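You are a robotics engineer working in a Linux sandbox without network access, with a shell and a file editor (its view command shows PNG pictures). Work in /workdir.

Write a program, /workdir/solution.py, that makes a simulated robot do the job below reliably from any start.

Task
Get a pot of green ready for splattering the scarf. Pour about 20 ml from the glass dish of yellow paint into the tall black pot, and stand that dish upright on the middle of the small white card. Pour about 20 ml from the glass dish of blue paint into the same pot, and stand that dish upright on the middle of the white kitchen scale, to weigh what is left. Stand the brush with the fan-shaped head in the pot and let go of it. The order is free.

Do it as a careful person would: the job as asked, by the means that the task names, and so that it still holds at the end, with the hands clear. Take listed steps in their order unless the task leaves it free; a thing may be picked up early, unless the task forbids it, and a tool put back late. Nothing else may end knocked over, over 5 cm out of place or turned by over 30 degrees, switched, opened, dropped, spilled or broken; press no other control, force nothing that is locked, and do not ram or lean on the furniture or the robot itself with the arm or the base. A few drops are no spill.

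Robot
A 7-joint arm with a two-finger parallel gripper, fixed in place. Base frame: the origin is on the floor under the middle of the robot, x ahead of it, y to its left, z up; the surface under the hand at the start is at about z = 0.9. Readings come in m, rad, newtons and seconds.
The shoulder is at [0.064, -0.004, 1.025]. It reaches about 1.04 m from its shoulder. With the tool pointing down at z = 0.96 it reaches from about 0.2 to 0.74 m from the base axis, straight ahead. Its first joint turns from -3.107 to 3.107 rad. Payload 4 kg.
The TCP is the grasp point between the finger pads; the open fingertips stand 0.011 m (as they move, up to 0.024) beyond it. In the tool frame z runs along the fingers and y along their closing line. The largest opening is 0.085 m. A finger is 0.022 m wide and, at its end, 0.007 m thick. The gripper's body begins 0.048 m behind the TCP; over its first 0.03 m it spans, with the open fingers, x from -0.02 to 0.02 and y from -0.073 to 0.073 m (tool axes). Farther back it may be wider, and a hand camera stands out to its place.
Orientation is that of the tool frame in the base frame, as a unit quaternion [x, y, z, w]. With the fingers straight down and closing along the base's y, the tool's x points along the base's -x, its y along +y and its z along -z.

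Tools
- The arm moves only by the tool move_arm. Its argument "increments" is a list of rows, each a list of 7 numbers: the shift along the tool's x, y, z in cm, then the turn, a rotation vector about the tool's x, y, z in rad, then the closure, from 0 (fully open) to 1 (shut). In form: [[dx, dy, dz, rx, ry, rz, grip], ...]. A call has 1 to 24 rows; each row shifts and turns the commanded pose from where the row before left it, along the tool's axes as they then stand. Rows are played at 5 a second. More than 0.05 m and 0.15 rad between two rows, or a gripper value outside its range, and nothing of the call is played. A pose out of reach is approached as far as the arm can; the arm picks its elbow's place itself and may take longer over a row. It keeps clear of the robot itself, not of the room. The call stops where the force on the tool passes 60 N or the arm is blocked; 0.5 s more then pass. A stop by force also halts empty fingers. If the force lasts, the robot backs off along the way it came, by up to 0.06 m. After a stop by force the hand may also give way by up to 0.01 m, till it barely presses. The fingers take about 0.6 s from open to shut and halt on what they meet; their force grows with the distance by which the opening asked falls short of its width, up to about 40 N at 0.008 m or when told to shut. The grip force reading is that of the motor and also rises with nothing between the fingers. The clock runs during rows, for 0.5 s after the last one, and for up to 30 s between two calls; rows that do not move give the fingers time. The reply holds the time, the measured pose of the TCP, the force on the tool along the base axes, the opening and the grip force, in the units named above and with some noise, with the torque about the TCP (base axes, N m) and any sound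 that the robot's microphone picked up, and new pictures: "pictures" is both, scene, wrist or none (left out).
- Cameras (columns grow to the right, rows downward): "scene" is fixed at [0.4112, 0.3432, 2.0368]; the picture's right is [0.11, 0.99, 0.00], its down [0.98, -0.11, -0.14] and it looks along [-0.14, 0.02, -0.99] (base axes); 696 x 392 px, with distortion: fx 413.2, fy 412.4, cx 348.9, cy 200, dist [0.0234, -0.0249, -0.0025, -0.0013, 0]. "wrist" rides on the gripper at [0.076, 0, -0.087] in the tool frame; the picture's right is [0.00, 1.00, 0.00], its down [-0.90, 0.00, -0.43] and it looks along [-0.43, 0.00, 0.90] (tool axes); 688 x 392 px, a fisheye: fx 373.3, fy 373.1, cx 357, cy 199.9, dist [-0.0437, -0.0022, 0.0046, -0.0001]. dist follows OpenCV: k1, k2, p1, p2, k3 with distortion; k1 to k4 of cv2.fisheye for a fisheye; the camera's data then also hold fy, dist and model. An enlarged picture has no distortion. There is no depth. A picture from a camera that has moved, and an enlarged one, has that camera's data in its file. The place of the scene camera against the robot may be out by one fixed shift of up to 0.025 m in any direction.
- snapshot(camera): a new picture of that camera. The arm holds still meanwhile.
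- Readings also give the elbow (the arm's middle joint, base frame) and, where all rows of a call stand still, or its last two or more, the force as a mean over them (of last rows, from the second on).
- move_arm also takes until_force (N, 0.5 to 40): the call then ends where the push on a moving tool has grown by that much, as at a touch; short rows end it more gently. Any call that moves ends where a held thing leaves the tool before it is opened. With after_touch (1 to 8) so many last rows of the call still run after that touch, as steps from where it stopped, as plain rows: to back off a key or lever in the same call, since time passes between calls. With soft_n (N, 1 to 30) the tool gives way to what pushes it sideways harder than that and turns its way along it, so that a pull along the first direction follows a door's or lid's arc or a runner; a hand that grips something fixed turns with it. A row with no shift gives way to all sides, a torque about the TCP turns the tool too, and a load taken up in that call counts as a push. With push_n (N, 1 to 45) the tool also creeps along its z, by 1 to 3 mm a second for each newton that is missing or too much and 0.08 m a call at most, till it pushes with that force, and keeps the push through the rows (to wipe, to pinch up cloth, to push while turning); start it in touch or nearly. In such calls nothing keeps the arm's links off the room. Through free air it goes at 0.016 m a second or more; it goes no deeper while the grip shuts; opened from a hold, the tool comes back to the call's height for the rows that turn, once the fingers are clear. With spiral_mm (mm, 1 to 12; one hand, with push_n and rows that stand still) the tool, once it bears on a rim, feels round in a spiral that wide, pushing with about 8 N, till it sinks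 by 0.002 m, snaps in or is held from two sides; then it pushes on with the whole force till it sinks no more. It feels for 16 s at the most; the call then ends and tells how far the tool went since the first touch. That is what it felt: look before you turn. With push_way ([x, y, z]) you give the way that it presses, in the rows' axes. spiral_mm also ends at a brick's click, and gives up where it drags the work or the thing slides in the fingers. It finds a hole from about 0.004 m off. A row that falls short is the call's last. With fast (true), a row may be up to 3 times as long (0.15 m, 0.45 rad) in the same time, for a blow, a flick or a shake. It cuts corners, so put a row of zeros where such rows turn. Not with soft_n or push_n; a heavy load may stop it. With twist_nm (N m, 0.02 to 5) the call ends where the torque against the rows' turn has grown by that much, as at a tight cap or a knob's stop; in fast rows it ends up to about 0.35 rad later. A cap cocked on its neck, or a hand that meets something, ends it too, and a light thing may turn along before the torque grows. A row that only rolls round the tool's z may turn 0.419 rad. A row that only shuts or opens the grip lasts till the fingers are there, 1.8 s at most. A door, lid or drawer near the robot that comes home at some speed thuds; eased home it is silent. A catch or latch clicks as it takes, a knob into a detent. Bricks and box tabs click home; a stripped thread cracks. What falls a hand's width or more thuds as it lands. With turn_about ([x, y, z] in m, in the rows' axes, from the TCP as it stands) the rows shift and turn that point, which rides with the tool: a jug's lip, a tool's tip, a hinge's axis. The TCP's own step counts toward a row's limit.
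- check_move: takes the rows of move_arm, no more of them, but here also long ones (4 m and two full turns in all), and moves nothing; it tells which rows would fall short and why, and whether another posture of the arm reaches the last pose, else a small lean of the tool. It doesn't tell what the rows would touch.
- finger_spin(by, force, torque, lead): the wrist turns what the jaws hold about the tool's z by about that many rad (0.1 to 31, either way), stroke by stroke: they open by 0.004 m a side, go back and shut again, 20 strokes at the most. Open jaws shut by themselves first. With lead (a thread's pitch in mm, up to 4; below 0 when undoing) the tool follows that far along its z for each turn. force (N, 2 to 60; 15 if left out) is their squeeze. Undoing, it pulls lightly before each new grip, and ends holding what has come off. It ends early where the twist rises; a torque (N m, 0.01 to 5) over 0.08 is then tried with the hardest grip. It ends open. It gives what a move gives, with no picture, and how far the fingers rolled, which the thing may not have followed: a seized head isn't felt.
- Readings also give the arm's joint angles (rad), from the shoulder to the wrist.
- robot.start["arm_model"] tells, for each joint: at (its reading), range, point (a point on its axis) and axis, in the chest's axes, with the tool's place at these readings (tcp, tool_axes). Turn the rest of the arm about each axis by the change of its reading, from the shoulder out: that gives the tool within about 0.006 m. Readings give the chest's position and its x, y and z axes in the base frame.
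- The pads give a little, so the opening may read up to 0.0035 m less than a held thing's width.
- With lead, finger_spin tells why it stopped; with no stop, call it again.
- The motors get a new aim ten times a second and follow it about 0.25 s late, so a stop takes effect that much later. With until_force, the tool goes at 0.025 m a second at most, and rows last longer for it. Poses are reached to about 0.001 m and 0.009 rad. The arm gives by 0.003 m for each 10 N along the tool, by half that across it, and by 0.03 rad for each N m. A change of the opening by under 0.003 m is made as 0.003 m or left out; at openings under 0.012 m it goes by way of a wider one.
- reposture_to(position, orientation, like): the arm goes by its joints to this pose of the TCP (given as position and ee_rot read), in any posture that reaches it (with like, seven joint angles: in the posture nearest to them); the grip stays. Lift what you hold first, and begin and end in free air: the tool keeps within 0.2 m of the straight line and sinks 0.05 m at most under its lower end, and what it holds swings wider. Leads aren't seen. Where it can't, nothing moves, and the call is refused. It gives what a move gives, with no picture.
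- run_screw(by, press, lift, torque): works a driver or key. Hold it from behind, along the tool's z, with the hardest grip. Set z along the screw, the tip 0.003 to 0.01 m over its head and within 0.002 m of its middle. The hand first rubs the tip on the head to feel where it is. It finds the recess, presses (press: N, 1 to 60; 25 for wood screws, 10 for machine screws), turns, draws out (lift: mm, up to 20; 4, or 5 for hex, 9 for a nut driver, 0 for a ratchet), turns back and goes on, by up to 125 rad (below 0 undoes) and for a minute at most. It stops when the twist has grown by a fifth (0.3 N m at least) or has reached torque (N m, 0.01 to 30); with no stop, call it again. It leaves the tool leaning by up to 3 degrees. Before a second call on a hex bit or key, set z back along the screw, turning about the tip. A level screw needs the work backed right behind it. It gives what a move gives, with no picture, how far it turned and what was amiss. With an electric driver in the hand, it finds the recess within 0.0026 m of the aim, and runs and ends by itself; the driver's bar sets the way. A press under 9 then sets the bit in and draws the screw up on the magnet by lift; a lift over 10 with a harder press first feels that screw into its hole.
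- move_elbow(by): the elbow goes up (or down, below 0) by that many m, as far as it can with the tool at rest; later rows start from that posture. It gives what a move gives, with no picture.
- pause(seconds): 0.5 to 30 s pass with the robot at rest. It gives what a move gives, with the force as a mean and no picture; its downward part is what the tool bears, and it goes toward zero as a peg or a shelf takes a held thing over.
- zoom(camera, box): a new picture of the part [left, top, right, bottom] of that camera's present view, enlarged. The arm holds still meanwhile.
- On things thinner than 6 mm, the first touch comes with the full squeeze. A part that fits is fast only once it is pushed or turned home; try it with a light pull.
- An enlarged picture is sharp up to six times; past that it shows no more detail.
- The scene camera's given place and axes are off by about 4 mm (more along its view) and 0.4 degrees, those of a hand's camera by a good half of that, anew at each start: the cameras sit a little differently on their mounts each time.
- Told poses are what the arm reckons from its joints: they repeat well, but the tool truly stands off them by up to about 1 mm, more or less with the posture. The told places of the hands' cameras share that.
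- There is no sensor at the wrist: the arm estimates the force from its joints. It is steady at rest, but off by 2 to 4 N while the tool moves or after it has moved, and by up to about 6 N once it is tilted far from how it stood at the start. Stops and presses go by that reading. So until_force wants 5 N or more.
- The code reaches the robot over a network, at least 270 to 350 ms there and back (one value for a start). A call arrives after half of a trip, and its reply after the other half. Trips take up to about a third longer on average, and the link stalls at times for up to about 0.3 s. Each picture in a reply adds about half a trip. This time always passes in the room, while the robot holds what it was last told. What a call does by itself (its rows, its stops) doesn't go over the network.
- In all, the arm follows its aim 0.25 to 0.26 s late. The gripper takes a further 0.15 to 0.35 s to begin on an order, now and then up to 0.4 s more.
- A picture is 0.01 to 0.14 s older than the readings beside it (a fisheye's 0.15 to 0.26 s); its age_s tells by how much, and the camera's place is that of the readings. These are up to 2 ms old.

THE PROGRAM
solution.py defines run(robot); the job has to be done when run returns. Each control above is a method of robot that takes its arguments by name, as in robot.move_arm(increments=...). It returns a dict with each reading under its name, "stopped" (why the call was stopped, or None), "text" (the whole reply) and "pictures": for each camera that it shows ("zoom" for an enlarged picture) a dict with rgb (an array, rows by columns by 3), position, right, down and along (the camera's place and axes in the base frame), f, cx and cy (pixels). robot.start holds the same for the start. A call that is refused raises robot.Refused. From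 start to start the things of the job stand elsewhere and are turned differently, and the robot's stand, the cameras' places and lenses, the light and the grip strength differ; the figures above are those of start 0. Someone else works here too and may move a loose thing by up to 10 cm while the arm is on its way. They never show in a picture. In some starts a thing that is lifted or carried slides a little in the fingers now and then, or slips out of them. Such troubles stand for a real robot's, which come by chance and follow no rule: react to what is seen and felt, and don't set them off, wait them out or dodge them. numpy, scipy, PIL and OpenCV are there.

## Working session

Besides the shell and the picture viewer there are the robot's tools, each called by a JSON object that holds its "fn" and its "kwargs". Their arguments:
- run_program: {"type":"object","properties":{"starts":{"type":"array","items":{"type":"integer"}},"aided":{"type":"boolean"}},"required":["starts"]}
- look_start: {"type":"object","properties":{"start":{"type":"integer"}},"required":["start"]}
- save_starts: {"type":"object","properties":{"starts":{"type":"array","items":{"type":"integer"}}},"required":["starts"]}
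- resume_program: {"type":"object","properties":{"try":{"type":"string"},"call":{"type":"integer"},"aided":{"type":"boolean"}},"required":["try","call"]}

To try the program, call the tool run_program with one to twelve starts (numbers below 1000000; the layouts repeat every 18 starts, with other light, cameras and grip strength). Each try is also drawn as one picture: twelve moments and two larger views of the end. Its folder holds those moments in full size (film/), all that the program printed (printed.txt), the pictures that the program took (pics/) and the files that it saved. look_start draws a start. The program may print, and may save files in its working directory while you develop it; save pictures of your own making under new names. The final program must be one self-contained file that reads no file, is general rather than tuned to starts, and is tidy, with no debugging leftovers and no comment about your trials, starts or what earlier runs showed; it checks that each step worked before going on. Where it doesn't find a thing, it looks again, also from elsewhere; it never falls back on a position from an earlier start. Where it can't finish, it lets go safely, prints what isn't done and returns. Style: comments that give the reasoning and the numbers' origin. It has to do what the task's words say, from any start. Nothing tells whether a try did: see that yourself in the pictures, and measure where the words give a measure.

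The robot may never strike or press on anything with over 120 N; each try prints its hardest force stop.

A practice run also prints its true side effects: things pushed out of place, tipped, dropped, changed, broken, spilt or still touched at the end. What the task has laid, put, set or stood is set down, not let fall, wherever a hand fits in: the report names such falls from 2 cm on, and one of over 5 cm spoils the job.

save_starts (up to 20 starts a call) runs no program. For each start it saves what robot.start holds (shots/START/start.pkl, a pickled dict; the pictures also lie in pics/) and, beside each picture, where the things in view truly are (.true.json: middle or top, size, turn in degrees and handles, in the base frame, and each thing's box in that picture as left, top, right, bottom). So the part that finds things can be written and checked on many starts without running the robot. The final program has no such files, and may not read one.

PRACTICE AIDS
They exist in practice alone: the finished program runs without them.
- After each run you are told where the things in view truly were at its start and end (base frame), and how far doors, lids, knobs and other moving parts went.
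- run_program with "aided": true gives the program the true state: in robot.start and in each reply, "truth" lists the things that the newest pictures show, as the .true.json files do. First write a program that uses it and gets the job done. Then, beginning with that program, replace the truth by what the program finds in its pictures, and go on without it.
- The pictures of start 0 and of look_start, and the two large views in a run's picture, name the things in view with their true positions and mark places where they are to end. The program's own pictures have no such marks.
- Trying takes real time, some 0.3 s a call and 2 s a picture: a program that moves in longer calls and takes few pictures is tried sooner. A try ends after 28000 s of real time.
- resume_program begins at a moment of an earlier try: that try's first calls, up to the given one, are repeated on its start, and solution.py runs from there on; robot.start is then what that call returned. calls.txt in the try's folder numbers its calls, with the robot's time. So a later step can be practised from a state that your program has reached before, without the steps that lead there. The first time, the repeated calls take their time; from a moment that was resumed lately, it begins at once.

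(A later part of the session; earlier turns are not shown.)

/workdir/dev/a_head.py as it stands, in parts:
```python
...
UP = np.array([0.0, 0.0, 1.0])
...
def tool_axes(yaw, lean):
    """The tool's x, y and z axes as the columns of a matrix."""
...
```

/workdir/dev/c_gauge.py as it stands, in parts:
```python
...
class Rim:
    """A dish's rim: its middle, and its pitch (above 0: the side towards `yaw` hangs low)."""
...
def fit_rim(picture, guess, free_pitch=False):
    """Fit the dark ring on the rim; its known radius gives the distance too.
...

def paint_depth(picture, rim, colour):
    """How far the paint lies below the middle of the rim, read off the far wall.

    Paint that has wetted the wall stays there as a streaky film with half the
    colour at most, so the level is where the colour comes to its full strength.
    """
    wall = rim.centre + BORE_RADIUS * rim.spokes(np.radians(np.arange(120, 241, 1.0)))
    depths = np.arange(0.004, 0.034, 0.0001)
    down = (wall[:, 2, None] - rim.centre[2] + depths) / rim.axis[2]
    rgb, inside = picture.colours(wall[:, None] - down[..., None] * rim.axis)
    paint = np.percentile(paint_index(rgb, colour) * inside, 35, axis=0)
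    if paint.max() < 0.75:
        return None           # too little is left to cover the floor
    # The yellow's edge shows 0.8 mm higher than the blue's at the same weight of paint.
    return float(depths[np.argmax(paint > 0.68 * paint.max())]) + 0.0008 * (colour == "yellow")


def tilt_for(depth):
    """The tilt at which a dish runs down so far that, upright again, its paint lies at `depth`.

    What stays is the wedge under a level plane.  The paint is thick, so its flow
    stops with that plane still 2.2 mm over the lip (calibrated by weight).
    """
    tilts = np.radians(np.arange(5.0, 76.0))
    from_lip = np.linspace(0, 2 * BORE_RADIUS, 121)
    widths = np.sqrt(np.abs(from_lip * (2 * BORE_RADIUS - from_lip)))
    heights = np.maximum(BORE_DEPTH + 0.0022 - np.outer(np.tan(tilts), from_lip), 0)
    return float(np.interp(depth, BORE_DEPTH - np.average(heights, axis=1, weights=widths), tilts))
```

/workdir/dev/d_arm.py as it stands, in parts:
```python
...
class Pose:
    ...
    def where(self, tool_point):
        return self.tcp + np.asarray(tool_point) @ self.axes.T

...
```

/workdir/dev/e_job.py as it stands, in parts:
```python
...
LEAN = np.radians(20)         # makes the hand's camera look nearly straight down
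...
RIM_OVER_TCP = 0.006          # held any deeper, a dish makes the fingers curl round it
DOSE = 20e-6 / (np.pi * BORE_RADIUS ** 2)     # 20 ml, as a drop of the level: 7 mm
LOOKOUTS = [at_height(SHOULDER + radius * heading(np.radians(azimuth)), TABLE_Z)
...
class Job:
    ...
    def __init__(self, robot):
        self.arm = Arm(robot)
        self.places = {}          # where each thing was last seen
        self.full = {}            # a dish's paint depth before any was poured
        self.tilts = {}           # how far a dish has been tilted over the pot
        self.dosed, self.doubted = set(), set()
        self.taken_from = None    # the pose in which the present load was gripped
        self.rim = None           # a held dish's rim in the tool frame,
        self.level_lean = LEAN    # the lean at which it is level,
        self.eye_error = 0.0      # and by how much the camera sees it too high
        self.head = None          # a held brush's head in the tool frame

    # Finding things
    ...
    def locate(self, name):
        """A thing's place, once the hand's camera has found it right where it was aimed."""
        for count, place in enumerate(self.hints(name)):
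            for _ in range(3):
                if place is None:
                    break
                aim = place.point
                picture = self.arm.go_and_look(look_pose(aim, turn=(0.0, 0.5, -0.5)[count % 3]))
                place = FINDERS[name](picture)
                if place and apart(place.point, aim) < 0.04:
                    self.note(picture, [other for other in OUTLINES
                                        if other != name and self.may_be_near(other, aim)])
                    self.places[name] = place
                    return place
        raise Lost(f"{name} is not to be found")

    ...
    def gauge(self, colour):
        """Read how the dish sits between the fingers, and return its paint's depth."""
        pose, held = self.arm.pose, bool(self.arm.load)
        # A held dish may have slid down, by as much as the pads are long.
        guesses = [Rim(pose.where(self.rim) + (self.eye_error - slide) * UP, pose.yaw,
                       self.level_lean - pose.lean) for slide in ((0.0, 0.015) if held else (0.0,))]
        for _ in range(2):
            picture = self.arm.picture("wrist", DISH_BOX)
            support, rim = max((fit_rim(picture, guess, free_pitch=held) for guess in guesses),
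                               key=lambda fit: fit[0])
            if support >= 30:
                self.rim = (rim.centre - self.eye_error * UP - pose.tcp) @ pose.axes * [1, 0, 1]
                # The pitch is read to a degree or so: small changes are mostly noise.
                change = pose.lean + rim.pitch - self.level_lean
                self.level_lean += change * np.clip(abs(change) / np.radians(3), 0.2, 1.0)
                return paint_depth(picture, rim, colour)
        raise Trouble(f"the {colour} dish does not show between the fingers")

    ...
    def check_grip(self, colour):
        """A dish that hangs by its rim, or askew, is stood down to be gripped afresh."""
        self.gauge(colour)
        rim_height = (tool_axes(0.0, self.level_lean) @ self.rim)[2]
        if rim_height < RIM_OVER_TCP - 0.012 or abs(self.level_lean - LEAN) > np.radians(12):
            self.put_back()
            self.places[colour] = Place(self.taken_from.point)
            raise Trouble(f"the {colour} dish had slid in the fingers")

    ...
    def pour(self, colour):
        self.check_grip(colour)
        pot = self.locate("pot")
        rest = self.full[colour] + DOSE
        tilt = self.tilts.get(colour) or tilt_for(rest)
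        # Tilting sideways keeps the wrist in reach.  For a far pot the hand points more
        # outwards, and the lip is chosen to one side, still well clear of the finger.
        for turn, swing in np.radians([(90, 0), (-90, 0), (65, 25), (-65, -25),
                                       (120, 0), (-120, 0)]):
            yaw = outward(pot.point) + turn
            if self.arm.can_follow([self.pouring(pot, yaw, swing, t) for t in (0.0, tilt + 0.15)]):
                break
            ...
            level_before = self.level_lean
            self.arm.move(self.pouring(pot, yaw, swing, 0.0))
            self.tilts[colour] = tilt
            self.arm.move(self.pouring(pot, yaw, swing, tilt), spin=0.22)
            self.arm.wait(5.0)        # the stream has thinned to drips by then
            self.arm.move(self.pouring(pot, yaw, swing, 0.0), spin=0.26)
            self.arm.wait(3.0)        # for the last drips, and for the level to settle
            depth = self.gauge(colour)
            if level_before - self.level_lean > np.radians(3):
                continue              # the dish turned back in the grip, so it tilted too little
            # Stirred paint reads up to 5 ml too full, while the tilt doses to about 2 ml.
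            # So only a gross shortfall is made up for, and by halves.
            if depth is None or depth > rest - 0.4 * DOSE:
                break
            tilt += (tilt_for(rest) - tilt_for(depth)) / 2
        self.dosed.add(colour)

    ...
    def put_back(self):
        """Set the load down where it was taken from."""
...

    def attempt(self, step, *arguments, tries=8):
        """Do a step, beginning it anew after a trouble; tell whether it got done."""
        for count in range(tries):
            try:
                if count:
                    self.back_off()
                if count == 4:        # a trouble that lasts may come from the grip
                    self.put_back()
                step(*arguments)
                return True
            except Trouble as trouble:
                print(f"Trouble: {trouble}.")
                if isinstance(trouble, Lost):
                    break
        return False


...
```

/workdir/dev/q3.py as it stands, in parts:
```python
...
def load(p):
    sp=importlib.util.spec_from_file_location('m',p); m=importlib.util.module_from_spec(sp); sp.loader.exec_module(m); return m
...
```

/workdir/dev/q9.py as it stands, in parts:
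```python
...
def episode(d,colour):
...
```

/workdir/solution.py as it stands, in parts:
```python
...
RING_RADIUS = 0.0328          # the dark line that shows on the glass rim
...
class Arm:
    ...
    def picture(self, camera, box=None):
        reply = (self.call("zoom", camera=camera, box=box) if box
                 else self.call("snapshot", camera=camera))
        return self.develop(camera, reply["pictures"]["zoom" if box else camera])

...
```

```bash
cd /workdir/dev; for d in 021_start202 022_start212 033_start322 033_start398 033_start438 033_start333; do echo $d; cat ../runs/$d/printed.txt; done; cat > q13.py <<'EOF'
import sys,pickle,numpy as np,cv2
sys.dont_write_bytecode=True
from q9 import *
T={o[0]:o for o in pickle.load(open('q9.pkl','rb'))}
for d,c in (('033_start398','blue'),('035_start204','yellow'),('021_start200','blue'),('022_start209','blue'),('021_start202','yellow'),('022_start212','yellow'),('033_start322','yellow'),('033_start398','yellow'),('033_start438','yellow'),('021_start202','blue'),('033_start333','yellow')):
    d='/workdir/runs/'+d; E,_=episode(d,c); print(d[-8:],c,T[d][4] if d in T and T[d][1]==c else None)
    rimt=S.RIM_OVER_TCP*S.UP@S.tool_axes(0,S.LEAN)
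    for k,(p,pose) in enumerate(E):
        if k<2: continue
        o=[]
        for dp in (-8,-4,0,4,8):
            s,rim=S.fit_rim(p,S.Rim(pose.where(rimt),pose.yaw,E[0][1].lean-pose.lean+np.radians(dp)),True)
            s2,rim2=S.fit_rim(p,rim,True)
            o.append('%3d %5.1f>%3d %5.1f'%(s,np.degrees(pose.lean+rim.pitch-E[0][1].lean),s2,np.degrees(pose.lean+rim2.pitch-E[0][1].lean)))
        print('  ',k,' | '.join(o))
EOF
python3 q13.py
```

```text
021_start202
By its level, about 23 ml of the yellow is poured; the dish stands 2 mm from the middle of the card.
By its level, about 20 ml of the blue is poured; the dish stands 1 mm from the middle of the scale.
Trouble: the brush has slipped out of the fingers.
The brush stands in the pot.
022_start212
By its level, about 19 ml of the yellow is poured; the dish stands 2 mm from the middle of the card.
By its level, about 20 ml of the blue is poured; the dish stands 2 mm from the middle of the scale.
The brush stands in the pot.
033_start322
By its level, about 20 ml of the yellow is poured; the dish stands 1 mm from the middle of the card.
By its level, about 15 ml of the blue is poured; the dish stands 2 mm from the middle of the scale.
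Trouble: the brush has slipped out of the fingers.
The brush stands in the pot.
033_start398
By its level, about 17 ml of the yellow is poured; the dish stands 2 mm from the middle of the card.
By its level, about 24 ml of the blue is poured; the dish stands 2 mm from the middle of the scale.
The brush stands in the pot.
033_start438
By its level, about 28 ml of the yellow is poured; the dish stands 1 mm from the middle of the card.
By its level, about 20 ml of the blue is poured; the dish stands 4 mm from the middle of the scale.
Trouble: the brush has slipped out of the fingers.
The brush stands in the pot.
033_start333
By its level, about 20 ml of the yellow is poured; the dish stands 3 mm from the middle of the card.
By its level, about 18 ml of the blue is poured; the dish stands 1 mm from the middle of the scale.
The brush stands in the pot.
start398 blue 5.613781089598547
   2  57   1.9> 58   1.8 |  58  -5.1> 59  -5.2 |  58   1.8> 57   1.9 |  58   1.8> 57   1.9 |  64  17.2> 65  16.4
   3  66   4.8> 66   4.8 |  67   4.6> 66   4.8 |  66   4.8> 66   4.8 |  66   4.8> 66   4.8 |  66   4.8> 66   4.8
start204 yellow -2.4561578952819376
   2  53  -2.4> 53  -2.4 |  53  -2.4> 53  -2.4 |  52   1.0> 52   1.0 |  52   1.0> 52   1.0 |  55   0.8> 52   1.0
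   3  53  -3.2> 54  -1.9 |  54  -1.9> 53  -3.2 |  53  -1.3> 53  -1.3 |  53  -1.8> 53  -3.2 |  53  -1.5> 57  -2.5
start200 blue -2.5789464815267844
   2  64  -2.4> 65  -2.4 |  65  -2.4> 65  -2.4 |  65  -2.4> 65  -2.4 |  64  -2.4> 65  -2.4 |  36  12.5> 31  29.5
   3  52  -2.3> 54  -2.2 |  54  -2.2> 53  -2.2 |  53  -2.2> 53  -2.2 |  53  -2.2> 54  -2.2 |  37   8.9> 37   8.4
start209 blue -1.9176361603952854
   2  61  -5.7> 62  -6.2 |  79  -1.8> 79  -1.8 |  78  -1.8> 79  -1.8 |  79  -1.8> 79  -1.8 |  53   5.5> 79  -1.8
   3  60  -3.1> 59  -2.9 |  59  -3.0> 59  -2.9 |  59  -3.0> 59  -3.0 |  52   9.0> 52   8.8 |  55   6.6> 55   6.7
start202 yellow None
   2  73   2.1> 72   2.1 |  72   2.1> 72   2.1 |  72   2.1> 72   2.1 |  72   2.1> 72   2.1 |  72   2.1> 72   2.1
   3  31  -2.6> 57   5.3 |  57   4.8> 56   5.2 |  56   5.1> 56   5.2 |  56   5.2> 56   5.2 |  56   5.1> 56   5.2
start212 yellow None
   2  76  -1.3> 75  -1.2 |  75  -1.2> 75  -1.2 |  75  -1.2> 75  -1.2 |  75  -1.2> 75  -1.2 |  51  10.0> 50   6.5
   3  65  -1.3> 66  -1.3 |  66  -1.3> 66  -1.3 |  66  -1.2> 66  -1.3 |  58   6.4> 58   6.4 |  57   6.5> 58   6.4
start322 yellow None
   2  78   0.5> 78   0.5 |  78   0.5> 78   0.5 |  78   0.5> 78   0.5 |  78   0.5> 78   0.5 |  78   0.5> 78   0.5
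   3  64   0.7> 66   0.7 |  66   0.7> 66   0.7 |  66   0.7> 66   0.7 |  66   0.7> 66   0.7 |  66   0.7> 66   0.7
start398 yellow None
   2  82   1.4> 82   1.4 |  82   1.4> 82   1.4 |  82   1.4> 82   1.4 |  82   1.4> 82   1.4 |  82   1.4> 82   1.4
   3  63  -1.7> 63  -1.7 |  63  -1.7> 63  -1.7 |  64  -1.7> 63  -1.7 |  62  -1.7> 63  -1.7 |  50   5.2> 63  -1.7
start438 yellow None
   2  80  -1.2> 80  -1.2 |  80  -1.2> 80  -1.2 |  80  -1.2> 80  -1.2 |  80  -1.2> 80  -1.2 |  80  -1.2> 80  -1.2
   3  68  -0.2> 65  -0.4 |  66  -0.3> 65  -0.3 |  65  -0.3> 65  -0.4 |  66  -0.3> 65  -0.4 |  68  -0.3> 65  -0.3
start202 blue 0.14754231435872003
   2  80  -0.0> 80  -0.0 |  80  -0.0> 80  -0.0 |  80  -0.0> 80  -0.0 |  80  -0.0> 80  -0.0 |  80  -0.0> 80  -0.0
   3  69   1.2> 69   1.2 |  69   1.2> 69   1.2 |  69   1.2> 69   1.2 |  69   1.2> 69   1.2 |  69   1.2> 69   1.2
start333 yellow None
   2  70   1.8> 70   1.9 |  70   1.9> 70   1.9 |  70   1.9> 68   1.7 |  68   1.9> 68   1.7 |  67   1.7> 70   1.9
   3  72   1.6> 72   1.7 |  70   1.8> 72   1.7 |  70   1.8> 72   1.7 |  70   1.8> 72   1.7 |  70   1.8> 72   1.7
```

```bash
cd /workdir/dev; cp ../solution.py final_v2.py; python3 - <<'EOF'
import pickle,numpy as np
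R=pickle.load(open('q12.pkl','rb'))
np.set_printoptions(linewidth=200,suppress=True,precision=2)
for k in (1,2,3):
    far=np.array([r[k,6]-r[k-1,6] for *_,r in R]); dist=np.array([r[k,7]-r[k-1,7] for *_,r in R])
    print(k,'far',np.sort(far)); print('  dist',np.sort(dist))
EOF
python3 - <<'EOF'
import re
p='/workdir/dev/c_gauge.py'; s=open(p).read()
s=s.replace('''def paint_depth(picture, rim, colour):''','''def seat_of(rim, picture):
    """Where a dish sits in the hand, by the two measures that the ring gives sharply:
    how far across the view its side next to the hand lies, and how far away it is.
    """
    x, _, z = (rim.centre - RING_RADIUS * rim.ahead - picture.eye) @ picture.axes
    distance = np.linalg.norm(rim.centre - picture.eye)
    return np.array([distance * np.arctan2(x, z), distance])


def paint_depth(picture, rim, colour):''')
open(p,'w').write(s)
EOF
```

```text
1 far [-0.83 -0.66 -0.62 -0.57 -0.56 -0.5  -0.47 -0.46 -0.45 -0.43 -0.42 -0.41 -0.4  -0.39 -0.38 -0.38 -0.38 -0.37 -0.37 -0.37 -0.36 -0.36 -0.35 -0.35 -0.34 -0.34 -0.33 -0.33 -0.32 -0.32 -0.31 -0.31 -0.3
 -0.3  -0.3  -0.29 -0.29 -0.28 -0.28 -0.27 -0.26 -0.26 -0.26 -0.26 -0.26 -0.26 -0.26 -0.25 -0.24 -0.23 -0.22 -0.21 -0.21 -0.21 -0.2  -0.19 -0.18 -0.18 -0.16 -0.14 -0.09 -0.08 -0.02  0.13  0.19  0.24
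  0.83]
  dist [-0.67 -0.49 -0.14 -0.06 -0.06 -0.02  0.1   0.1   0.11  0.26  0.27  0.32  0.38  0.4   0.41  0.44  0.45  0.48  0.52  0.53  0.55  0.57  0.6   0.61  0.62  0.64  0.64  0.64  0.64  0.66  0.67  0.68  0.68
  0.69  0.7   0.71  0.72  0.73  0.73  0.76  0.76  0.77  0.77  0.78  0.8   0.81  0.82  0.82  0.82  0.84  0.87  0.89  0.89  0.9   0.93  0.94  0.99  0.99  1.    1.    1.01  1.07  1.08  1.12  1.13  1.18
  1.23]
2 far [-0.57 -0.48 -0.06 -0.02 -0.02 -0.02 -0.01 -0.01 -0.01 -0.   -0.   -0.   -0.    0.    0.    0.    0.    0.    0.01  0.01  0.01  0.01  0.01  0.01  0.01  0.01  0.02  0.02  0.02  0.02  0.02  0.02  0.02
  0.03  0.03  0.03  0.03  0.03  0.03  0.03  0.03  0.03  0.04  0.04  0.04  0.04  0.05  0.05  0.06  0.06  0.07  0.07  0.07  0.11  0.11  0.12  0.14  0.14  0.17  0.34  0.81  1.22  1.34  1.6   1.75  3.31
  4.51]
  dist [-5.93 -3.06 -1.65 -0.55 -0.42 -0.33 -0.24 -0.18 -0.11 -0.1  -0.06 -0.06 -0.05 -0.05 -0.04 -0.03 -0.03 -0.02 -0.01 -0.01 -0.   -0.    0.04  0.04  0.04  0.05  0.05  0.07  0.08  0.08  0.08  0.09  0.09
  0.09  0.09  0.09  0.1   0.1   0.14  0.17  0.18  0.18  0.2   0.22  0.27  0.28  0.28  0.29  0.3   0.3   0.32  0.39  0.4   0.4   0.44  0.46  0.47  0.53  0.53  0.56  0.6   0.6   0.7   1.02  1.03  1.4
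  1.59]
3 far [-1.01 -0.84 -0.41 -0.25 -0.05 -0.05 -0.03 -0.03 -0.03 -0.02 -0.02 -0.02 -0.02 -0.01 -0.01  0.02  0.02  0.03  0.03  0.03  0.04  0.04  0.04  0.04  0.05  0.06  0.06  0.06  0.06  0.07  0.07  0.07  0.07
  0.07  0.08  0.08  0.08  0.08  0.09  0.09  0.09  0.09  0.09  0.1   0.1   0.1   0.1   0.1   0.1   0.1   0.1   0.1   0.11  0.11  0.12  0.12  0.13  0.13  0.13  0.13  0.13  0.17  0.19  0.29  0.33  0.36
  0.36]
  dist [-1.13 -1.08 -0.58 -0.48 -0.28 -0.23 -0.19 -0.15 -0.13 -0.12 -0.12 -0.11 -0.06 -0.05 -0.05 -0.05 -0.05 -0.05 -0.04 -0.04 -0.03 -0.02 -0.02 -0.02 -0.01 -0.   -0.    0.01  0.01  0.01  0.02  0.02  0.02
  0.02  0.05  0.05  0.06  0.06  0.07  0.07  0.07  0.08  0.09  0.09  0.09  0.12  0.12  0.13  0.13  0.15  0.16  0.17  0.17  0.26  0.28  0.34  0.37  0.42  0.47  0.48  0.54  0.64  0.78  0.89  1.1   1.21
  1.29]
```

```bash
cd /workdir/dev; python3 - <<'EOF'
p='/workdir/dev/c_gauge.py'; s=open(p).read()
a=s.index('def seat_of'); b=s.index('def paint_depth')
s=s[:a]+'''def seat_of(rim, picture):
    """Where a dish sits in the hand, by the two things that the ring gives sharply:
    the angle at which the camera sees its side next to the hand, and its distance.
    """
    x, _, z = (rim.centre - RING_RADIUS * rim.ahead - picture.eye) @ picture.axes
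    return np.array([np.arctan2(x, z), np.linalg.norm(rim.centre - picture.eye)])


'''+s[b:]
s=s.replace("still 2.2 mm over the lip","still 1.9 mm over the lip").replace("BORE_DEPTH + 0.0022","BORE_DEPTH + 0.0019")
open(p,'w').write(s)

p='/workdir/dev/e_job.py'; s=open(p).read()
def rep(a,b):
    global s
    assert s.count(a)==1,a
    s=s.replace(a,b)
rep('''DOSE = 20e-6''','''SEAT_NOISE = (0.006, 0.002)   # the most that seat_of() changes for a dish that hasn't slid
DOSE = 20e-6''')
rep('''        self.dosed, self.doubted = set(), set()
''','''        self.dosed, self.doubted = set(), set()
        self.regrips = {"yellow": 0, "blue": 0}
''')
rep('''        self.level_lean = LEAN    # the lean at which it is level,
''','''        self.level_lean = LEAN    # the lean at which it is level,
        self.seat = None          # where it last sat in the hand,
        self.slid = False         # whether it has slid since it was gripped,
''')
rep('''                # The pitch is read to a degree or so: small changes are mostly noise.
                change = pose.lean + rim.pitch - self.level_lean
                self.level_lean += change * np.clip(abs(change) / np.radians(3), 0.2, 1.0)
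                return''','''                before, self.seat = self.seat, seat_of(rim, picture)
                # The pitch is read only to 2 degrees or so: a dish that hasn't slid keeps its own.
                change = pose.lean + rim.pitch - self.level_lean
                self.slid = held and (self.slid or abs(change) > np.radians(3)
                                      or np.any(np.abs(self.seat - before) > SEAT_NOISE))
                if self.slid:
                    self.level_lean += change
                return''')
rep('''        """A dish that hangs by its rim, or askew, is stood down to be gripped afresh."""
        self.gauge(colour)
        rim_height = (tool_axes(0.0, self.level_lean) @ self.rim)[2]
        if rim_height < RIM_OVER_TCP - 0.012 or abs(self.level_lean - LEAN) > np.radians(12):
            self.put_back()
''','''        """A dish that has slid is stood down and gripped afresh, as a degree of pitch is 2 ml.

        If it keeps sliding, its pitch as read has to do, unless it hangs by its rim or far askew.
        """
        self.gauge(colour)
        sunk = RIM_OVER_TCP - (tool_axes(0.0, self.level_lean) @ self.rim)[2]
        unsafe = sunk > 0.012 or abs(self.level_lean - LEAN) > np.radians(12)
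        if unsafe or (self.slid and self.regrips[colour] < 3):
            self.regrips[colour] += 1
            self.put_back()
''')
rep('''        self.check_grip(colour)
        for _ in range(3):
            pot = self.confirm''','''        for _ in range(3):
            self.check_grip(colour)
            pot = self.confirm''')
rep('''            if level_before - self.level_lean > np.radians(3):
                continue              # the dish turned back in the grip, so it tilted too little
''','''            if level_before - self.level_lean > np.radians(2.5):
                continue              # the dish turned back in the grip, so it tilted too little
''')
rep("tries=8):","tries=12):")
rep("if count == 4:        # a trouble","if count == 7:        # a trouble")
open(p,'w').write(s)
EOF
./build.sh; awk 'length>100' ../solution.py; cat build.sh; cat z_rec.py; cat z_x6.py; python3 -m pyflakes ../solution.py
```

```text
1190 ../solution.py
#!/bin/bash
cd /workdir/dev
if [ "$1" = dev ]; then cat a_head.py b_see.py c_gauge.py d_arm.py e_job.py z_rec.py $2 > ../solution.py
else cat a_head.py b_see.py c_gauge.py d_arm.py e_job.py > ../solution.py; fi
python3 -c "import ast;ast.parse(open('../solution.py').read())" && wc -l ../solution.py


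# ---- development only: record every call
import pickle, time, traceback
_run = run
class _Rec:
    def __init__(s, robot):
        s._r = robot; s.start = robot.start; s.Refused = robot.Refused; s.log = [dict(name='start', kw={}, rep=robot.start, at='')]
    def __getattr__(s, name):
        f = getattr(s._r, name)
        def g(**kw):
            at = '>'.join('%s:%d' % (x.name, x.lineno) for x in traceback.extract_stack()[:-1] if x.name not in ('call', 'attempt', 'run', '<module>', 'glide') and 'solution' in x.filename)
            rep = f(**kw)
            s.log.append(dict(name=name, kw=kw, rep=rep, at=at))
            return rep
        return g
_gauge = Job.gauge
def _g(self, colour):
    d = _gauge(self, colour)
    print('  gauge t=%.0f %s %s rim %s lean %.1f depth %s' % (self.arm.reading['clock'], traceback.extract_stack()[-2].name, colour, np.round(self.rim * 1000, 1), np.degrees(self.level_lean), d and round(d * 1000, 1)))
    return d
Job.gauge = _g
def run(robot):
    r = _Rec(robot)
    try:
        _run(r)
        for e in r.log[::-1]:
            t = [t for t in e['rep'].get('truth') or [] if t['name'] == 'kitchen scale pan']
            if t: break
        pic = Picture(robot.start['pictures']['scene'], robot.start, False)
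        sc = find_scale(Picture(r.snapshot(camera='scene')['pictures']['scene'], r.log[-2]['rep'] if 'elbow' in r.log[-2]['rep'] else robot.start, False)) or find_scale(pic)
        if sc:
            u, v = pic.pixels(sc.point)
            r.zoom(camera='scene', box=[int(max(u - 60, 0)), int(max(v - 60, 0)), int(min(u + 60, 696)), int(min(v + 60, 392))])
    finally:
        pickle.dump(r.log, open('log.pkl', 'wb'))

def _run(robot):
    job = Job(robot)
    job.survey()
    job.attempt(job.use_dish, "yellow", "scale")
    sc = job.places["scale"]
    p = job.arm.picture("wrist")
    u, v = p.pixels(sc.point - 0.085 * heading(sc.yaw))
    job.arm.picture("wrist", [int(max(u - 80, 0)), int(max(v - 60, 0)), int(min(u + 80, 688)), int(min(v + 60, 392))])
python3.13: No module named pyflakes
```

```bash
cd /workdir/dev; python3 - <<'EOF'
p='z_rec.py'; s=open(p).read()
s=s.replace("lean %.1f depth %s' %","lean %.1f depth %s slid %s seat %s' %").replace("d and round(d * 1000, 1)))","d and round(d * 1000, 1), self.slid, np.round(self.seat * [120, 1000], 1)))")
open(p,'w').write(s)
EOF
./build.sh dev
```

```text
1226 ../solution.py
```

{"fn": "run_program", "kwargs": {"starts": [398,200,202,322,209,438], "aided": true}}

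```text
start 398: the program ran to its end; ended at 269 s after 125 calls; force stops 0; side effects: none; picture: runs/036_start398/film.png
truly, at the start (base frame, m): yellow paint dish middle [0.472, 0.321, 0.918], turned -87.0 degrees; brush pot middle [0.365, 0.386, 0.962], turned 132.0 degrees; blank gift card middle [0.487, 0.067, 0.9], turned -63.0 degrees; blue paint dish middle [0.3, 0.503, 0.918], turned 158.0 degrees; kitchen scale pan top [0.126, 0.578, 0.918], turned -45.0 degrees; fan brush middle [0.299, 0.274, 0.904], turned -65.0 degrees
truly, at the end (base frame, m): yellow paint dish middle [0.489, 0.069, 0.919], turned -157.0 degrees; brush pot middle [0.365, 0.386, 0.962], turned 132.0 degrees; blank gift card middle [0.487, 0.067, 0.9], turned -63.0 degrees; blue paint dish middle [0.124, 0.58, 0.936], turned -141.0 degrees; kitchen scale pan top [0.126, 0.578, 0.918], turned -45.0 degrees; fan brush middle [0.358, 0.404, 0.995], turned -69.0 degrees; kitchen scale tare button middle [0.091, 0.466, 0.919], slid to -0.0 (shut 0.0, open 0.002); kitchen scale middle [0.113, 0.566, 0.909], turned -45.0 degrees
truly, parts that move: kitchen scale tare button slides from 0 (shut) to 2 (open) mm: -0 at the start, -0 to -0 on the way, -0 at the end
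  gauge t=25 pick_dish yellow rim [ 1.5  0.  -5.3] lean 19.9 depth 14.4 slid False seat [-117.3  110.2]
  gauge t=32 check_grip yellow rim [ 1.7 -0.  -4.8] lean 19.9 depth 14.3 slid False seat [-116.8  111.1]
  gauge t=41 check_grip yellow rim [ 2.4 -0.  -4.5] lean 19.9 depth 13.0 slid False seat [-116.7  111. ]
  gauge t=66 pour yellow rim [ 2.  -0.  -4.4] lean 19.9 depth 22.1 slid False seat [-117.   111.4]
  gauge t=74 stand_dish yellow rim [ 0.4  0.  -4.9] lean 19.9 depth 22.6 slid False seat [-117.1  111.7]
  gauge t=91 stand_dish yellow rim [ 0.2  0.  -5.3] lean 19.8 depth 22.4 slid False seat [-117.1  111.2]
By its level, about 23 ml of the yellow is poured; the dish stands 2 mm from the middle of the card.
  gauge t=113 pick_dish blue rim [ 1.7  0.  -5.8] lean 20.0 depth 12.1 slid False seat [-117.2  109.5]
  gauge t=121 check_grip blue rim [ 2.1  0.  -5. ] lean 20.0 depth 11.6 slid False seat [-116.9  110.3]
  gauge t=130 check_grip blue rim [ 2.2 -0.  -5.1] lean 20.0 depth 12.2 slid False seat [-116.9  110.6]
  gauge t=152 pour blue rim [ 2.7 -0.  -4.8] lean 20.0 depth 18.5 slid False seat [-117.1  110.8]
  gauge t=156 stand_dish blue rim [ 0.8 -0.  -4.7] lean 20.0 depth 18.2 slid False seat [-117.1  111.1]
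  gauge t=173 stand_dish blue rim [ 2.2 -0.  -7.8] lean 19.7 depth 18.1 slid False seat [-118.6  108.3]
By its level, about 17 ml of the blue is poured; the dish stands 3 mm from the middle of the scale.
The brush stands in the pot.

start 200: the program ran to its end; ended at 308 s after 137 calls; force stops 0; side effects: none; picture: runs/036_start200/film.png
truly, at the start (base frame, m): yellow paint dish middle [0.472, 0.321, 0.918], turned -87.0 degrees; brush pot middle [0.365, 0.386, 0.962], turned 132.0 degrees; blank gift card middle [0.487, 0.067, 0.9], turned -63.0 degrees; blue paint dish middle [0.3, 0.503, 0.918], turned 158.0 degrees; kitchen scale pan top [0.126, 0.578, 0.918], turned -45.0 degrees; fan brush middle [0.299, 0.274, 0.904], turned -65.0 degrees
truly, at the end (base frame, m): yellow paint dish middle [0.49, 0.072, 0.919], turned -166.0 degrees; brush pot middle [0.365, 0.386, 0.962], turned 132.0 degrees; blank gift card middle [0.487, 0.067, 0.9], turned -63.0 degrees; blue paint dish middle [0.123, 0.581, 0.936], turned -139.0 degrees; kitchen scale pan top [0.126, 0.578, 0.918], turned -45.0 degrees; fan brush middle [0.359, 0.405, 0.995], turned -69.0 degrees; kitchen scale tare button middle [0.091, 0.466, 0.919], slid to -0.0 (shut 0.0, open 0.002); kitchen scale middle [0.113, 0.566, 0.909], turned -45.0 degrees
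truly, parts that move: kitchen scale tare button slides from 0 (shut) to 2 (open) mm: -0 at the start, -0 to -0 on the way, -0 at the end
  gauge t=24 pick_dish yellow rim [ 1.8  0.  -5.1] lean 20.3 depth 14.5 slid False seat [-118.1  110.8]
  gauge t=32 check_grip yellow rim [ 1.6 -0.  -4.7] lean 20.3 depth 14.4 slid False seat [-117.9  112. ]
  gauge t=43 check_grip yellow rim [ 1.3  0.  -5.1] lean 20.3 depth 14.6 slid False seat [-117.7  112. ]
  gauge t=68 pour yellow rim [ 1.   0.  -5.1] lean 20.3 depth 22.3 slid False seat [-117.8  111.9]
  gauge t=76 stand_dish yellow rim [ 0.9 -0.  -5.1] lean 20.3 depth 22.2 slid False seat [-117.7  112.2]
  gauge t=94 stand_dish yellow rim [ 1.1 -0.  -5.3] lean 20.2 depth 22.3 slid False seat [-117.8  111.8]
By its level, about 22 ml of the yellow is poured; the dish stands 4 mm from the middle of the card.
  gauge t=118 pick_dish blue rim [ 0.8 -0.  -4. ] lean 19.8 depth 12.2 slid False seat [-117.3  111.5]
  gauge t=126 check_grip blue rim [ 1.7 -0.  -4.5] lean 19.8 depth 12.1 slid False seat [-116.8  111.9]
  gauge t=135 check_grip blue rim [ 0.6 -0.  -4.9] lean 19.8 depth 12.5 slid False seat [-116.8  112.3]
  gauge t=158 pour blue rim [ 1.   0.  -4.4] lean 19.8 depth 18.7 slid False seat [-116.8  112.4]
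  gauge t=163 stand_dish blue rim [ 1.1 -0.  -3.9] lean 19.8 depth 18.7 slid False seat [-116.9  113. ]
  gauge t=180 stand_dish blue rim [ 0.6 -0.  -4.3] lean 19.4 depth 18.3 slid False seat [-117.3  113. ]
By its level, about 17 ml of the blue is poured; the dish stands 5 mm from the middle of the scale.
Trouble: brush seems to have been moved.
The brush stands in the pot.

start 202: the program ran to its end; ended at 345 s after 167 calls; force stops 0; side effects: none; picture: runs/036_start202/film.png
truly, at the start (base frame, m): yellow paint dish middle [0.576, -0.085, 0.918], turned 83.0 degrees; brush pot middle [0.57, 0.035, 0.962], turned -22.0 degrees; blank gift card middle [0.503, -0.264, 0.9], turned 139.0 degrees; blue paint dish middle [0.583, 0.182, 0.918], turned 175.0 degrees; kitchen scale pan top [0.498, 0.37, 0.918], turned -90.0 degrees; fan brush middle [0.405, 0.047, 0.904], turned 100.0 degrees; kitchen scale tare button middle [0.394, 0.315, 0.919], slid to -0.0 (shut 0.0, open 0.002); kitchen scale middle [0.48, 0.37, 0.909], turned -90.0 degrees
truly, at the end (base frame, m): yellow paint dish middle [0.503, -0.262, 0.919], turned 14.0 degrees; brush pot middle [0.57, 0.035, 0.962], turned -22.0 degrees; blank gift card middle [0.503, -0.264, 0.9], turned 139.0 degrees; blue paint dish middle [0.497, 0.37, 0.936], turned -154.0 degrees; kitchen scale pan top [0.498, 0.37, 0.918], turned -90.0 degrees; fan brush middle [0.574, 0.053, 0.995], turned -115.0 degrees; kitchen scale tare button middle [0.394, 0.315, 0.919], slid to -0.0 (shut 0.0, open 0.002); kitchen scale middle [0.48, 0.37, 0.909], turned -90.0 degrees
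truly, parts that move: kitchen scale tare button slides from 0 (shut) to 2 (open) mm: -0 at the start, -0 to -0 on the way, -0 at the end
  gauge t=23 pick_dish yellow rim [ 1.   0.  -2.6] lean 20.3 depth 14.3 slid False seat [-115.2  112.4]
  gauge t=31 check_grip yellow rim [ 2.6  0.  -8.9] lean 21.0 depth 14.3 slid True seat [-117.8  109.3]
Trouble: the yellow dish had slid in the fingers.
  gauge t=65 pick_dish yellow rim [-1.1  0.  -2.3] lean 20.3 depth 14.3 slid False seat [-116.1  113.9]
  gauge t=73 check_grip yellow rim [-0.   0.  -4.7] lean 20.3 depth 14.1 slid False seat [-116.3  114.2]
  gauge t=82 check_grip yellow rim [ 0.6 -0.  -6.1] lean 20.3 depth 15.2 slid False seat [-116.3  113.3]
  gauge t=107 pour yellow rim [ 0.7 -0.  -5.8] lean 20.3 depth 20.5 slid False seat [-116.2  113.4]
  gauge t=114 stand_dish yellow rim [ 0.8  0.  -5.2] lean 20.3 depth 20.0 slid False seat [-116.3  113.3]
  gauge t=132 stand_dish yellow rim [ 0.8  0.  -5.9] lean 20.5 depth 19.7 slid False seat [-116.8  113.2]
By its level, about 15 ml of the yellow is poured; the dish stands 3 mm from the middle of the card.
  gauge t=154 pick_dish blue rim [ 0.9  0.  -2.5] lean 20.0 depth 12.1 slid False seat [-115.4  112.4]
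  gauge t=162 check_grip blue rim [-6.4  0.  10.8] lean 17.1 depth 11.8 slid True seat [-107.4  130.2]
Trouble: the blue dish had slid in the fingers.
  gauge t=195 pick_dish blue rim [ 0.1 -0.  -2.6] lean 20.0 depth 11.0 slid False seat [-115.9  112.9]
  gauge t=202 check_grip blue rim [ 1.4  0.  -5.4] lean 20.0 depth 10.7 slid False seat [-115.6  113. ]
  gauge t=211 check_grip blue rim [ 1.  -0.  -5.6] lean 20.0 depth 11.1 slid False seat [-115.5  113.6]
  gauge t=233 pour blue rim [ 3.2 -0.  -9.7] lean 18.5 depth 16.7 slid True seat [-117.4  109.1]
  gauge t=238 stand_dish blue rim [  4.4   0.  -14.6] lean 19.6 depth 15.9 slid True seat [-120.8  104.9]
  gauge t=256 stand_dish blue rim [  3.8   0.  -14.4] lean 19.6 depth 16.1 slid False seat [-120.9  104.9]
By its level, about 11 ml of the blue is poured; the dish stands 2 mm from the middle of the scale.
The brush stands in the pot.

start 322: the program ran to its end; ended at 471 s after 225 calls; force stops 0; side effects: none; picture: runs/036_start322/film.png
truly, at the start (base frame, m): yellow paint dish middle [0.543, 0.309, 0.918], turned 15.0 degrees; brush pot middle [0.421, 0.445, 0.962], turned -53.0 degrees; blank gift card middle [0.586, 0.09, 0.9], turned -2.0 degrees; blue paint dish middle [0.346, 0.54, 0.918], turned 148.0 degrees; kitchen scale pan top [0.161, 0.614, 0.918], turned -45.0 degrees; fan brush middle [0.294, 0.369, 0.904], turned -61.0 degrees
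truly, at the end (base frame, m): yellow paint dish middle [0.587, 0.089, 0.919], turned -5.0 degrees; brush pot middle [0.421, 0.445, 0.962], turned -53.0 degrees; blank gift card middle [0.586, 0.09, 0.9], turned -2.0 degrees; blue paint dish middle [0.162, 0.613, 0.936], turned -134.0 degrees; kitchen scale pan top [0.161, 0.614, 0.918], turned -45.0 degrees; fan brush middle [0.413, 0.461, 0.994], turned -69.0 degrees; kitchen scale tare button middle [0.126, 0.501, 0.919], slid to -0.0 (shut 0.0, open 0.002); kitchen scale middle [0.148, 0.601, 0.909], turned -45.0 degrees
truly, parts that move: kitchen scale tare button slides from 0 (shut) to 2 (open) mm: -0 at the start, -0 to -0 on the way, -0 at the end
sh had slid in the fingers.
  gauge t=80 pick_dish yellow rim [ 1.5 -0.  -5. ] lean 19.8 depth 14.2 slid False seat [-117.8  111. ]
Trouble: the dish has slipped out of the fingers.
  gauge t=102 pick_dish yellow rim [ 1.3  0.  -5. ] lean 20.0 depth 13.0 slid False seat [-117.8  110.8]
  gauge t=110 check_grip yellow rim [ 0.9  0.  -5. ] lean 20.0 depth 13.0 slid False seat [-117.4  111.9]
  gauge t=118 check_grip yellow rim [ 0.   0.  -5.3] lean 20.0 depth 13.1 slid False seat [-117.6  111.8]
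  gauge t=143 pour yellow rim [ 1.3  0.  -8.8] lean 15.1 depth 19.4 slid True seat [-118.   108.1]
  gauge t=143 check_grip yellow rim [ 1.3  0.  -8.8] lean 15.1 depth 19.4 slid True seat [-118.   108.1]
Trouble: the yellow dish had slid in the fingers.
  gauge t=182 pick_dish yellow rim [ 2.8  0.  -4.4] lean 20.1 depth 16.8 slid False seat [-116.6  110.4]
  gauge t=190 check_grip yellow rim [-3.7  0.  13.2] lean 11.4 depth 19.6 slid True seat [-104.6  128.7]
Trouble: the yellow dish had slid in the fingers.
  gauge t=222 pick_dish yellow rim [ 1.6  0.  -4.3] lean 20.1 depth 19.9 slid False seat [-117.1  111.2]
  gauge t=230 check_grip yellow rim [  3.3   0.  -10.4] lean 19.3 depth 20.6 slid True seat [-120.4  106.4]
  gauge t=239 check_grip yellow rim [  2.7   0.  -14. ] lean 20.3 depth 20.4 slid True seat [-123.3  103.3]
  gauge t=264 pour yellow rim [  3.1   0.  -14.2] lean 20.5 depth 21.5 slid True seat [-123.2  103.3]
  gauge t=272 stand_dish yellow rim [  4.1   0.  -13.3] lean 20.3 depth 21.1 slid True seat [-123.   103.3]
  gauge t=290 stand_dish yellow rim [  4.2   0.  -13.9] lean 20.5 depth 21.0 slid False seat [-123.3  103. ]
By its level, about 19 ml of the yellow is poured; the dish stands 1 mm from the middle of the card.
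  gauge t=316 pick_dish blue rim [ 2.8  0.  -4.6] lean 20.0 depth 12.1 slid False seat [-116.9  110. ]
  gauge t=324 check_grip blue rim [ 4.   0.  -5.4] lean 20.0 depth 11.7 slid False seat [-116.5  110.6]
  gauge t=333 check_grip blue rim [ 0.9  0.  -5.5] lean 20.0 depth 12.1 slid False seat [-116.6  110.9]
  gauge t=356 pour blue rim [ 1.8  0.  -5.3] lean 20.0 depth 19.0 slid False seat [-116.8  111. ]
  gauge t=360 stand_dish blue rim [ 1.8  0.  -4.4] lean 20.0 depth 18.6 slid False seat [-116.9  110.9]
  gauge t=377 stand_dish blue rim [ 2.1  0.  -5.8] lean 19.9 depth 18.9 slid False seat [-116.8  110.7]
By its level, about 19 ml of the blue is poured; the dish stands 2 mm from the middle of the scale.
The brush stands in the pot.

start 209: the program ran to its end; ended at 380 s after 179 calls; force stops 0; side effects: none; picture: runs/036_start209/film.png
truly, at the start (base frame, m): yellow paint dish middle [0.532, 0.251, 0.918], turned 141.0 degrees; brush pot middle [0.418, 0.381, 0.962], turned 172.0 degrees; blank gift card middle [0.568, 0.012, 0.9], turned -14.0 degrees; blue paint dish middle [0.276, 0.448, 0.918], turned -66.0 degrees; kitchen scale pan top [0.126, 0.578, 0.918], turned -45.0 degrees; fan brush middle [0.329, 0.22, 0.904], turned 128.0 degrees; kitchen scale tare button middle [0.091, 0.466, 0.919], slid to -0.0 (shut 0.0, open 0.002)
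truly, at the end (base frame, m): yellow paint dish middle [0.569, 0.013, 0.919], turned 110.0 degrees; brush pot middle [0.418, 0.381, 0.962], turned 172.0 degrees; blank gift card middle [0.568, 0.012, 0.9], turned -14.0 degrees; blue paint dish middle [0.126, 0.58, 0.936], turned -51.0 degrees; kitchen scale pan top [0.126, 0.578, 0.918], turned -45.0 degrees; fan brush middle [0.414, 0.399, 0.995], turned -72.0 degrees; kitchen scale tare button middle [0.091, 0.466, 0.919], slid to -0.0 (shut 0.0, open 0.002); kitchen scale middle [0.113, 0.566, 0.909], turned -45.0 degrees
truly, parts that move: kitchen scale tare button slides from 0 (shut) to 2 (open) mm: -0 at the start, -0 to -0 on the way, -0 at the end
  gauge t=24 pick_dish yellow rim [ 1.6  0.  -5.4] lean 20.1 depth 14.2 slid False seat [-117.   109.8]
  gauge t=32 check_grip yellow rim [ 1.8 -0.  -4.4] lean 20.1 depth 14.1 slid False seat [-116.6  110.6]
  gauge t=41 check_grip yellow rim [ 2.2 -0.  -4.7] lean 20.1 depth 14.8 slid False seat [-116.6  111. ]
  gauge t=66 pour yellow rim [ 2.1 -0.  -4.1] lean 20.1 depth 21.2 slid False seat [-116.6  111.2]
  gauge t=74 stand_dish yellow rim [ 1.1 -0.  -4.1] lean 20.1 depth 21.1 slid False seat [-116.2  111.3]
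  gauge t=92 stand_dish yellow rim [ 0.9 -0.  -5.1] lean 19.9 depth 21.1 slid False seat [-116.9  110.7]
By its level, about 20 ml of the yellow is poured; the dish stands 1 mm from the middle of the card.
  gauge t=112 pick_dish blue rim [ 2.2  0.  -5.5] lean 20.0 depth 12.3 slid False seat [-117.   109.5]
  gauge t=120 check_grip blue rim [ 0.9 -0.  -6.9] lean 17.1 depth 13.6 slid True seat [-117.8  109.6]
Trouble: the blue dish had slid in the fingers.
  gauge t=153 pick_dish blue rim [ 2.9 -0.  -5.6] lean 19.9 depth 12.3 slid False seat [-116.8  109.1]
  gauge t=161 check_grip blue rim [ 2.5 -0.  -6. ] lean 19.9 depth 12.4 slid False seat [-116.5  109.2]
  gauge t=170 check_grip blue rim [ 2.9 -0.  -5.4] lean 19.9 depth 12.8 slid False seat [-116.6  110.3]
  gauge t=193 pour blue rim [ 4.3 -0.  -6. ] lean 15.4 depth 15.8 slid True seat [-115.5  108.6]
  gauge t=193 check_grip blue rim [ 4.3 -0.  -6. ] lean 15.4 depth 15.8 slid True seat [-115.5  108.6]
Trouble: the blue dish had slid in the fingers.
  gauge t=229 pick_dish blue rim [ 2.3  0.  -5.4] lean 20.4 depth 13.6 slid False seat [-117.   109.7]
  gauge t=237 check_grip blue rim [ 2.5 -0.  -5.6] lean 20.4 depth 13.5 slid False seat [-116.5  109.7]
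  gauge t=246 check_grip blue rim [ 3.5 -0.  -5. ] lean 20.4 depth 13.7 slid False seat [-116.8  110. ]
  gauge t=269 pour blue rim [ 2.4 -0.  -5. ] lean 20.4 depth 19.1 slid False seat [-116.9  110.8]
  gauge t=273 stand_dish blue rim [ 2.8 -0.  -5.3] lean 20.4 depth 18.5 slid False seat [-116.7  109.9]
  gauge t=291 stand_dish blue rim [ 3.1 -0.  -5.3] lean 20.6 depth 18.8 slid False seat [-116.7  109.7]
By its level, about 19 ml of the blue is poured; the dish stands 2 mm from the middle of the scale.
The brush stands in the pot.

start 438: the program ran to its end; ended at 490 s after 230 calls; force stops 0; side effects: none; picture: runs/036_start438/film.png
truly, at the start (base frame, m): yellow paint dish middle [0.451, -0.135, 0.918], turned -173.0 degrees; brush pot middle [0.449, 0.061, 0.962], turned 100.0 degrees; blank gift card middle [0.483, -0.428, 0.9], turned 72.0 degrees; blue paint dish middle [0.485, 0.212, 0.918], turned -44.0 degrees; kitchen scale pan top [0.448, 0.37, 0.918], turned -90.0 degrees; fan brush middle [0.336, -0.076, 0.904], turned 94.0 degrees
truly, at the end (base frame, m): yellow paint dish middle [0.486, -0.428, 0.919], turned 157.0 degrees; brush pot middle [0.449, 0.061, 0.962], turned 100.0 degrees; blank gift card middle [0.483, -0.428, 0.9], turned 72.0 degrees; blue paint dish middle [0.448, 0.371, 0.936], turned -31.0 degrees; kitchen scale pan top [0.448, 0.37, 0.918], turned -90.0 degrees; fan brush middle [0.455, 0.078, 0.995], turned -106.0 degrees; kitchen scale tare button middle [0.344, 0.315, 0.919], slid to -0.0 (shut 0.0, open 0.002); kitchen scale middle [0.43, 0.37, 0.909], turned -90.0 degrees
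truly, parts that move: kitchen scale tare button slides from 0 (shut) to 2 (open) mm: -0 at the start, -0 to -0 on the way, -0 at the end
[-117.8  113.9]
  gauge t=77 stand_dish yellow rim [-0.9  0.  -4.9] lean 20.5 depth 22.7 slid True seat [-118.8  114.1]
  gauge t=95 stand_dish yellow rim [-0.2  0.  -5.9] lean 20.5 depth 22.2 slid False seat [-119.1  112.9]
By its level, about 22 ml of the yellow is poured; the dish stands 3 mm from the middle of the card.
  gauge t=124 pick_dish blue rim [-0.4  0.  -3.9] lean 20.2 depth 12.2 slid False seat [-117.5  112.8]
Trouble: the dish has slipped out of the fingers.
  gauge t=146 pick_dish blue rim [ 0.2  0.  -4. ] lean 19.9 depth 11.3 slid False seat [-117.6  112.6]
  gauge t=154 check_grip blue rim [-0.5  0.  -4.6] lean 19.9 depth 11.5 slid False seat [-117.   114.3]
  gauge t=163 check_grip blue rim [-5.4  0.  -2.1] lean 33.7 depth 11.2 slid True seat [-120.3  119.3]
Trouble: the blue dish had slid in the fingers.
  gauge t=199 pick_dish blue rim [ 1.   0.  -3.3] lean 19.8 depth 11.0 slid False seat [-116.4  112.2]
  gauge t=207 check_grip blue rim [ 1.3  0.  -4.4] lean 19.8 depth 11.3 slid False seat [-115.9  112.9]
  gauge t=216 check_grip blue rim [-0.4  0.  -5.2] lean 19.8 depth 11.6 slid False seat [-116.2  113.4]
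  gauge t=239 pour blue rim [ 7.3  0.  -7.4] lean 22.3 depth 13.5 slid True seat [-115.2  106.7]
  gauge t=239 check_grip blue rim [ 7.3  0.  -7.4] lean 22.4 depth 13.5 slid True seat [-115.2  106.7]
Trouble: the blue dish had slid in the fingers.
  gauge t=278 pick_dish blue rim [-0.3  0.  -4.6] lean 19.6 depth 16.4 slid False seat [-118.1  112.3]
  gauge t=286 check_grip blue rim [ 0.8  0.  -5.4] lean 19.6 depth 16.3 slid False seat [-117.6  112.5]
  gauge t=295 check_grip blue rim [ 0.1  0.  -8.5] lean 17.8 depth 17.6 slid True seat [-118.7  110.2]
Trouble: the blue dish had slid in the fingers.
  gauge t=331 pick_dish blue rim [ 0.6  0.  -4.8] lean 19.7 depth 16.4 slid False seat [-117.4  111.5]
  gauge t=338 check_grip blue rim [ 1.1  0.  -5.5] lean 19.7 depth 16.2 slid False seat [-117.2  112.1]
  gauge t=348 check_grip blue rim [-0.2  0.  -6. ] lean 19.7 depth 16.5 slid False seat [-117.3  112.2]
  gauge t=370 pour blue rim [-1.   0.  -5.4] lean 19.7 depth 19.5 slid False seat [-117.4  113.3]
  gauge t=375 stand_dish blue rim [ 0.8  0.  -5.8] lean 19.7 depth 18.8 slid False seat [-117.3  112.1]
  gauge t=393 stand_dish blue rim [ 1.   0.  -6.1] lean 19.5 depth 19.1 slid False seat [-117.3  112. ]
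By its level, about 20 ml of the blue is poured; the dish stands 2 mm from the middle of the scale.
The brush stands in the pot.
```

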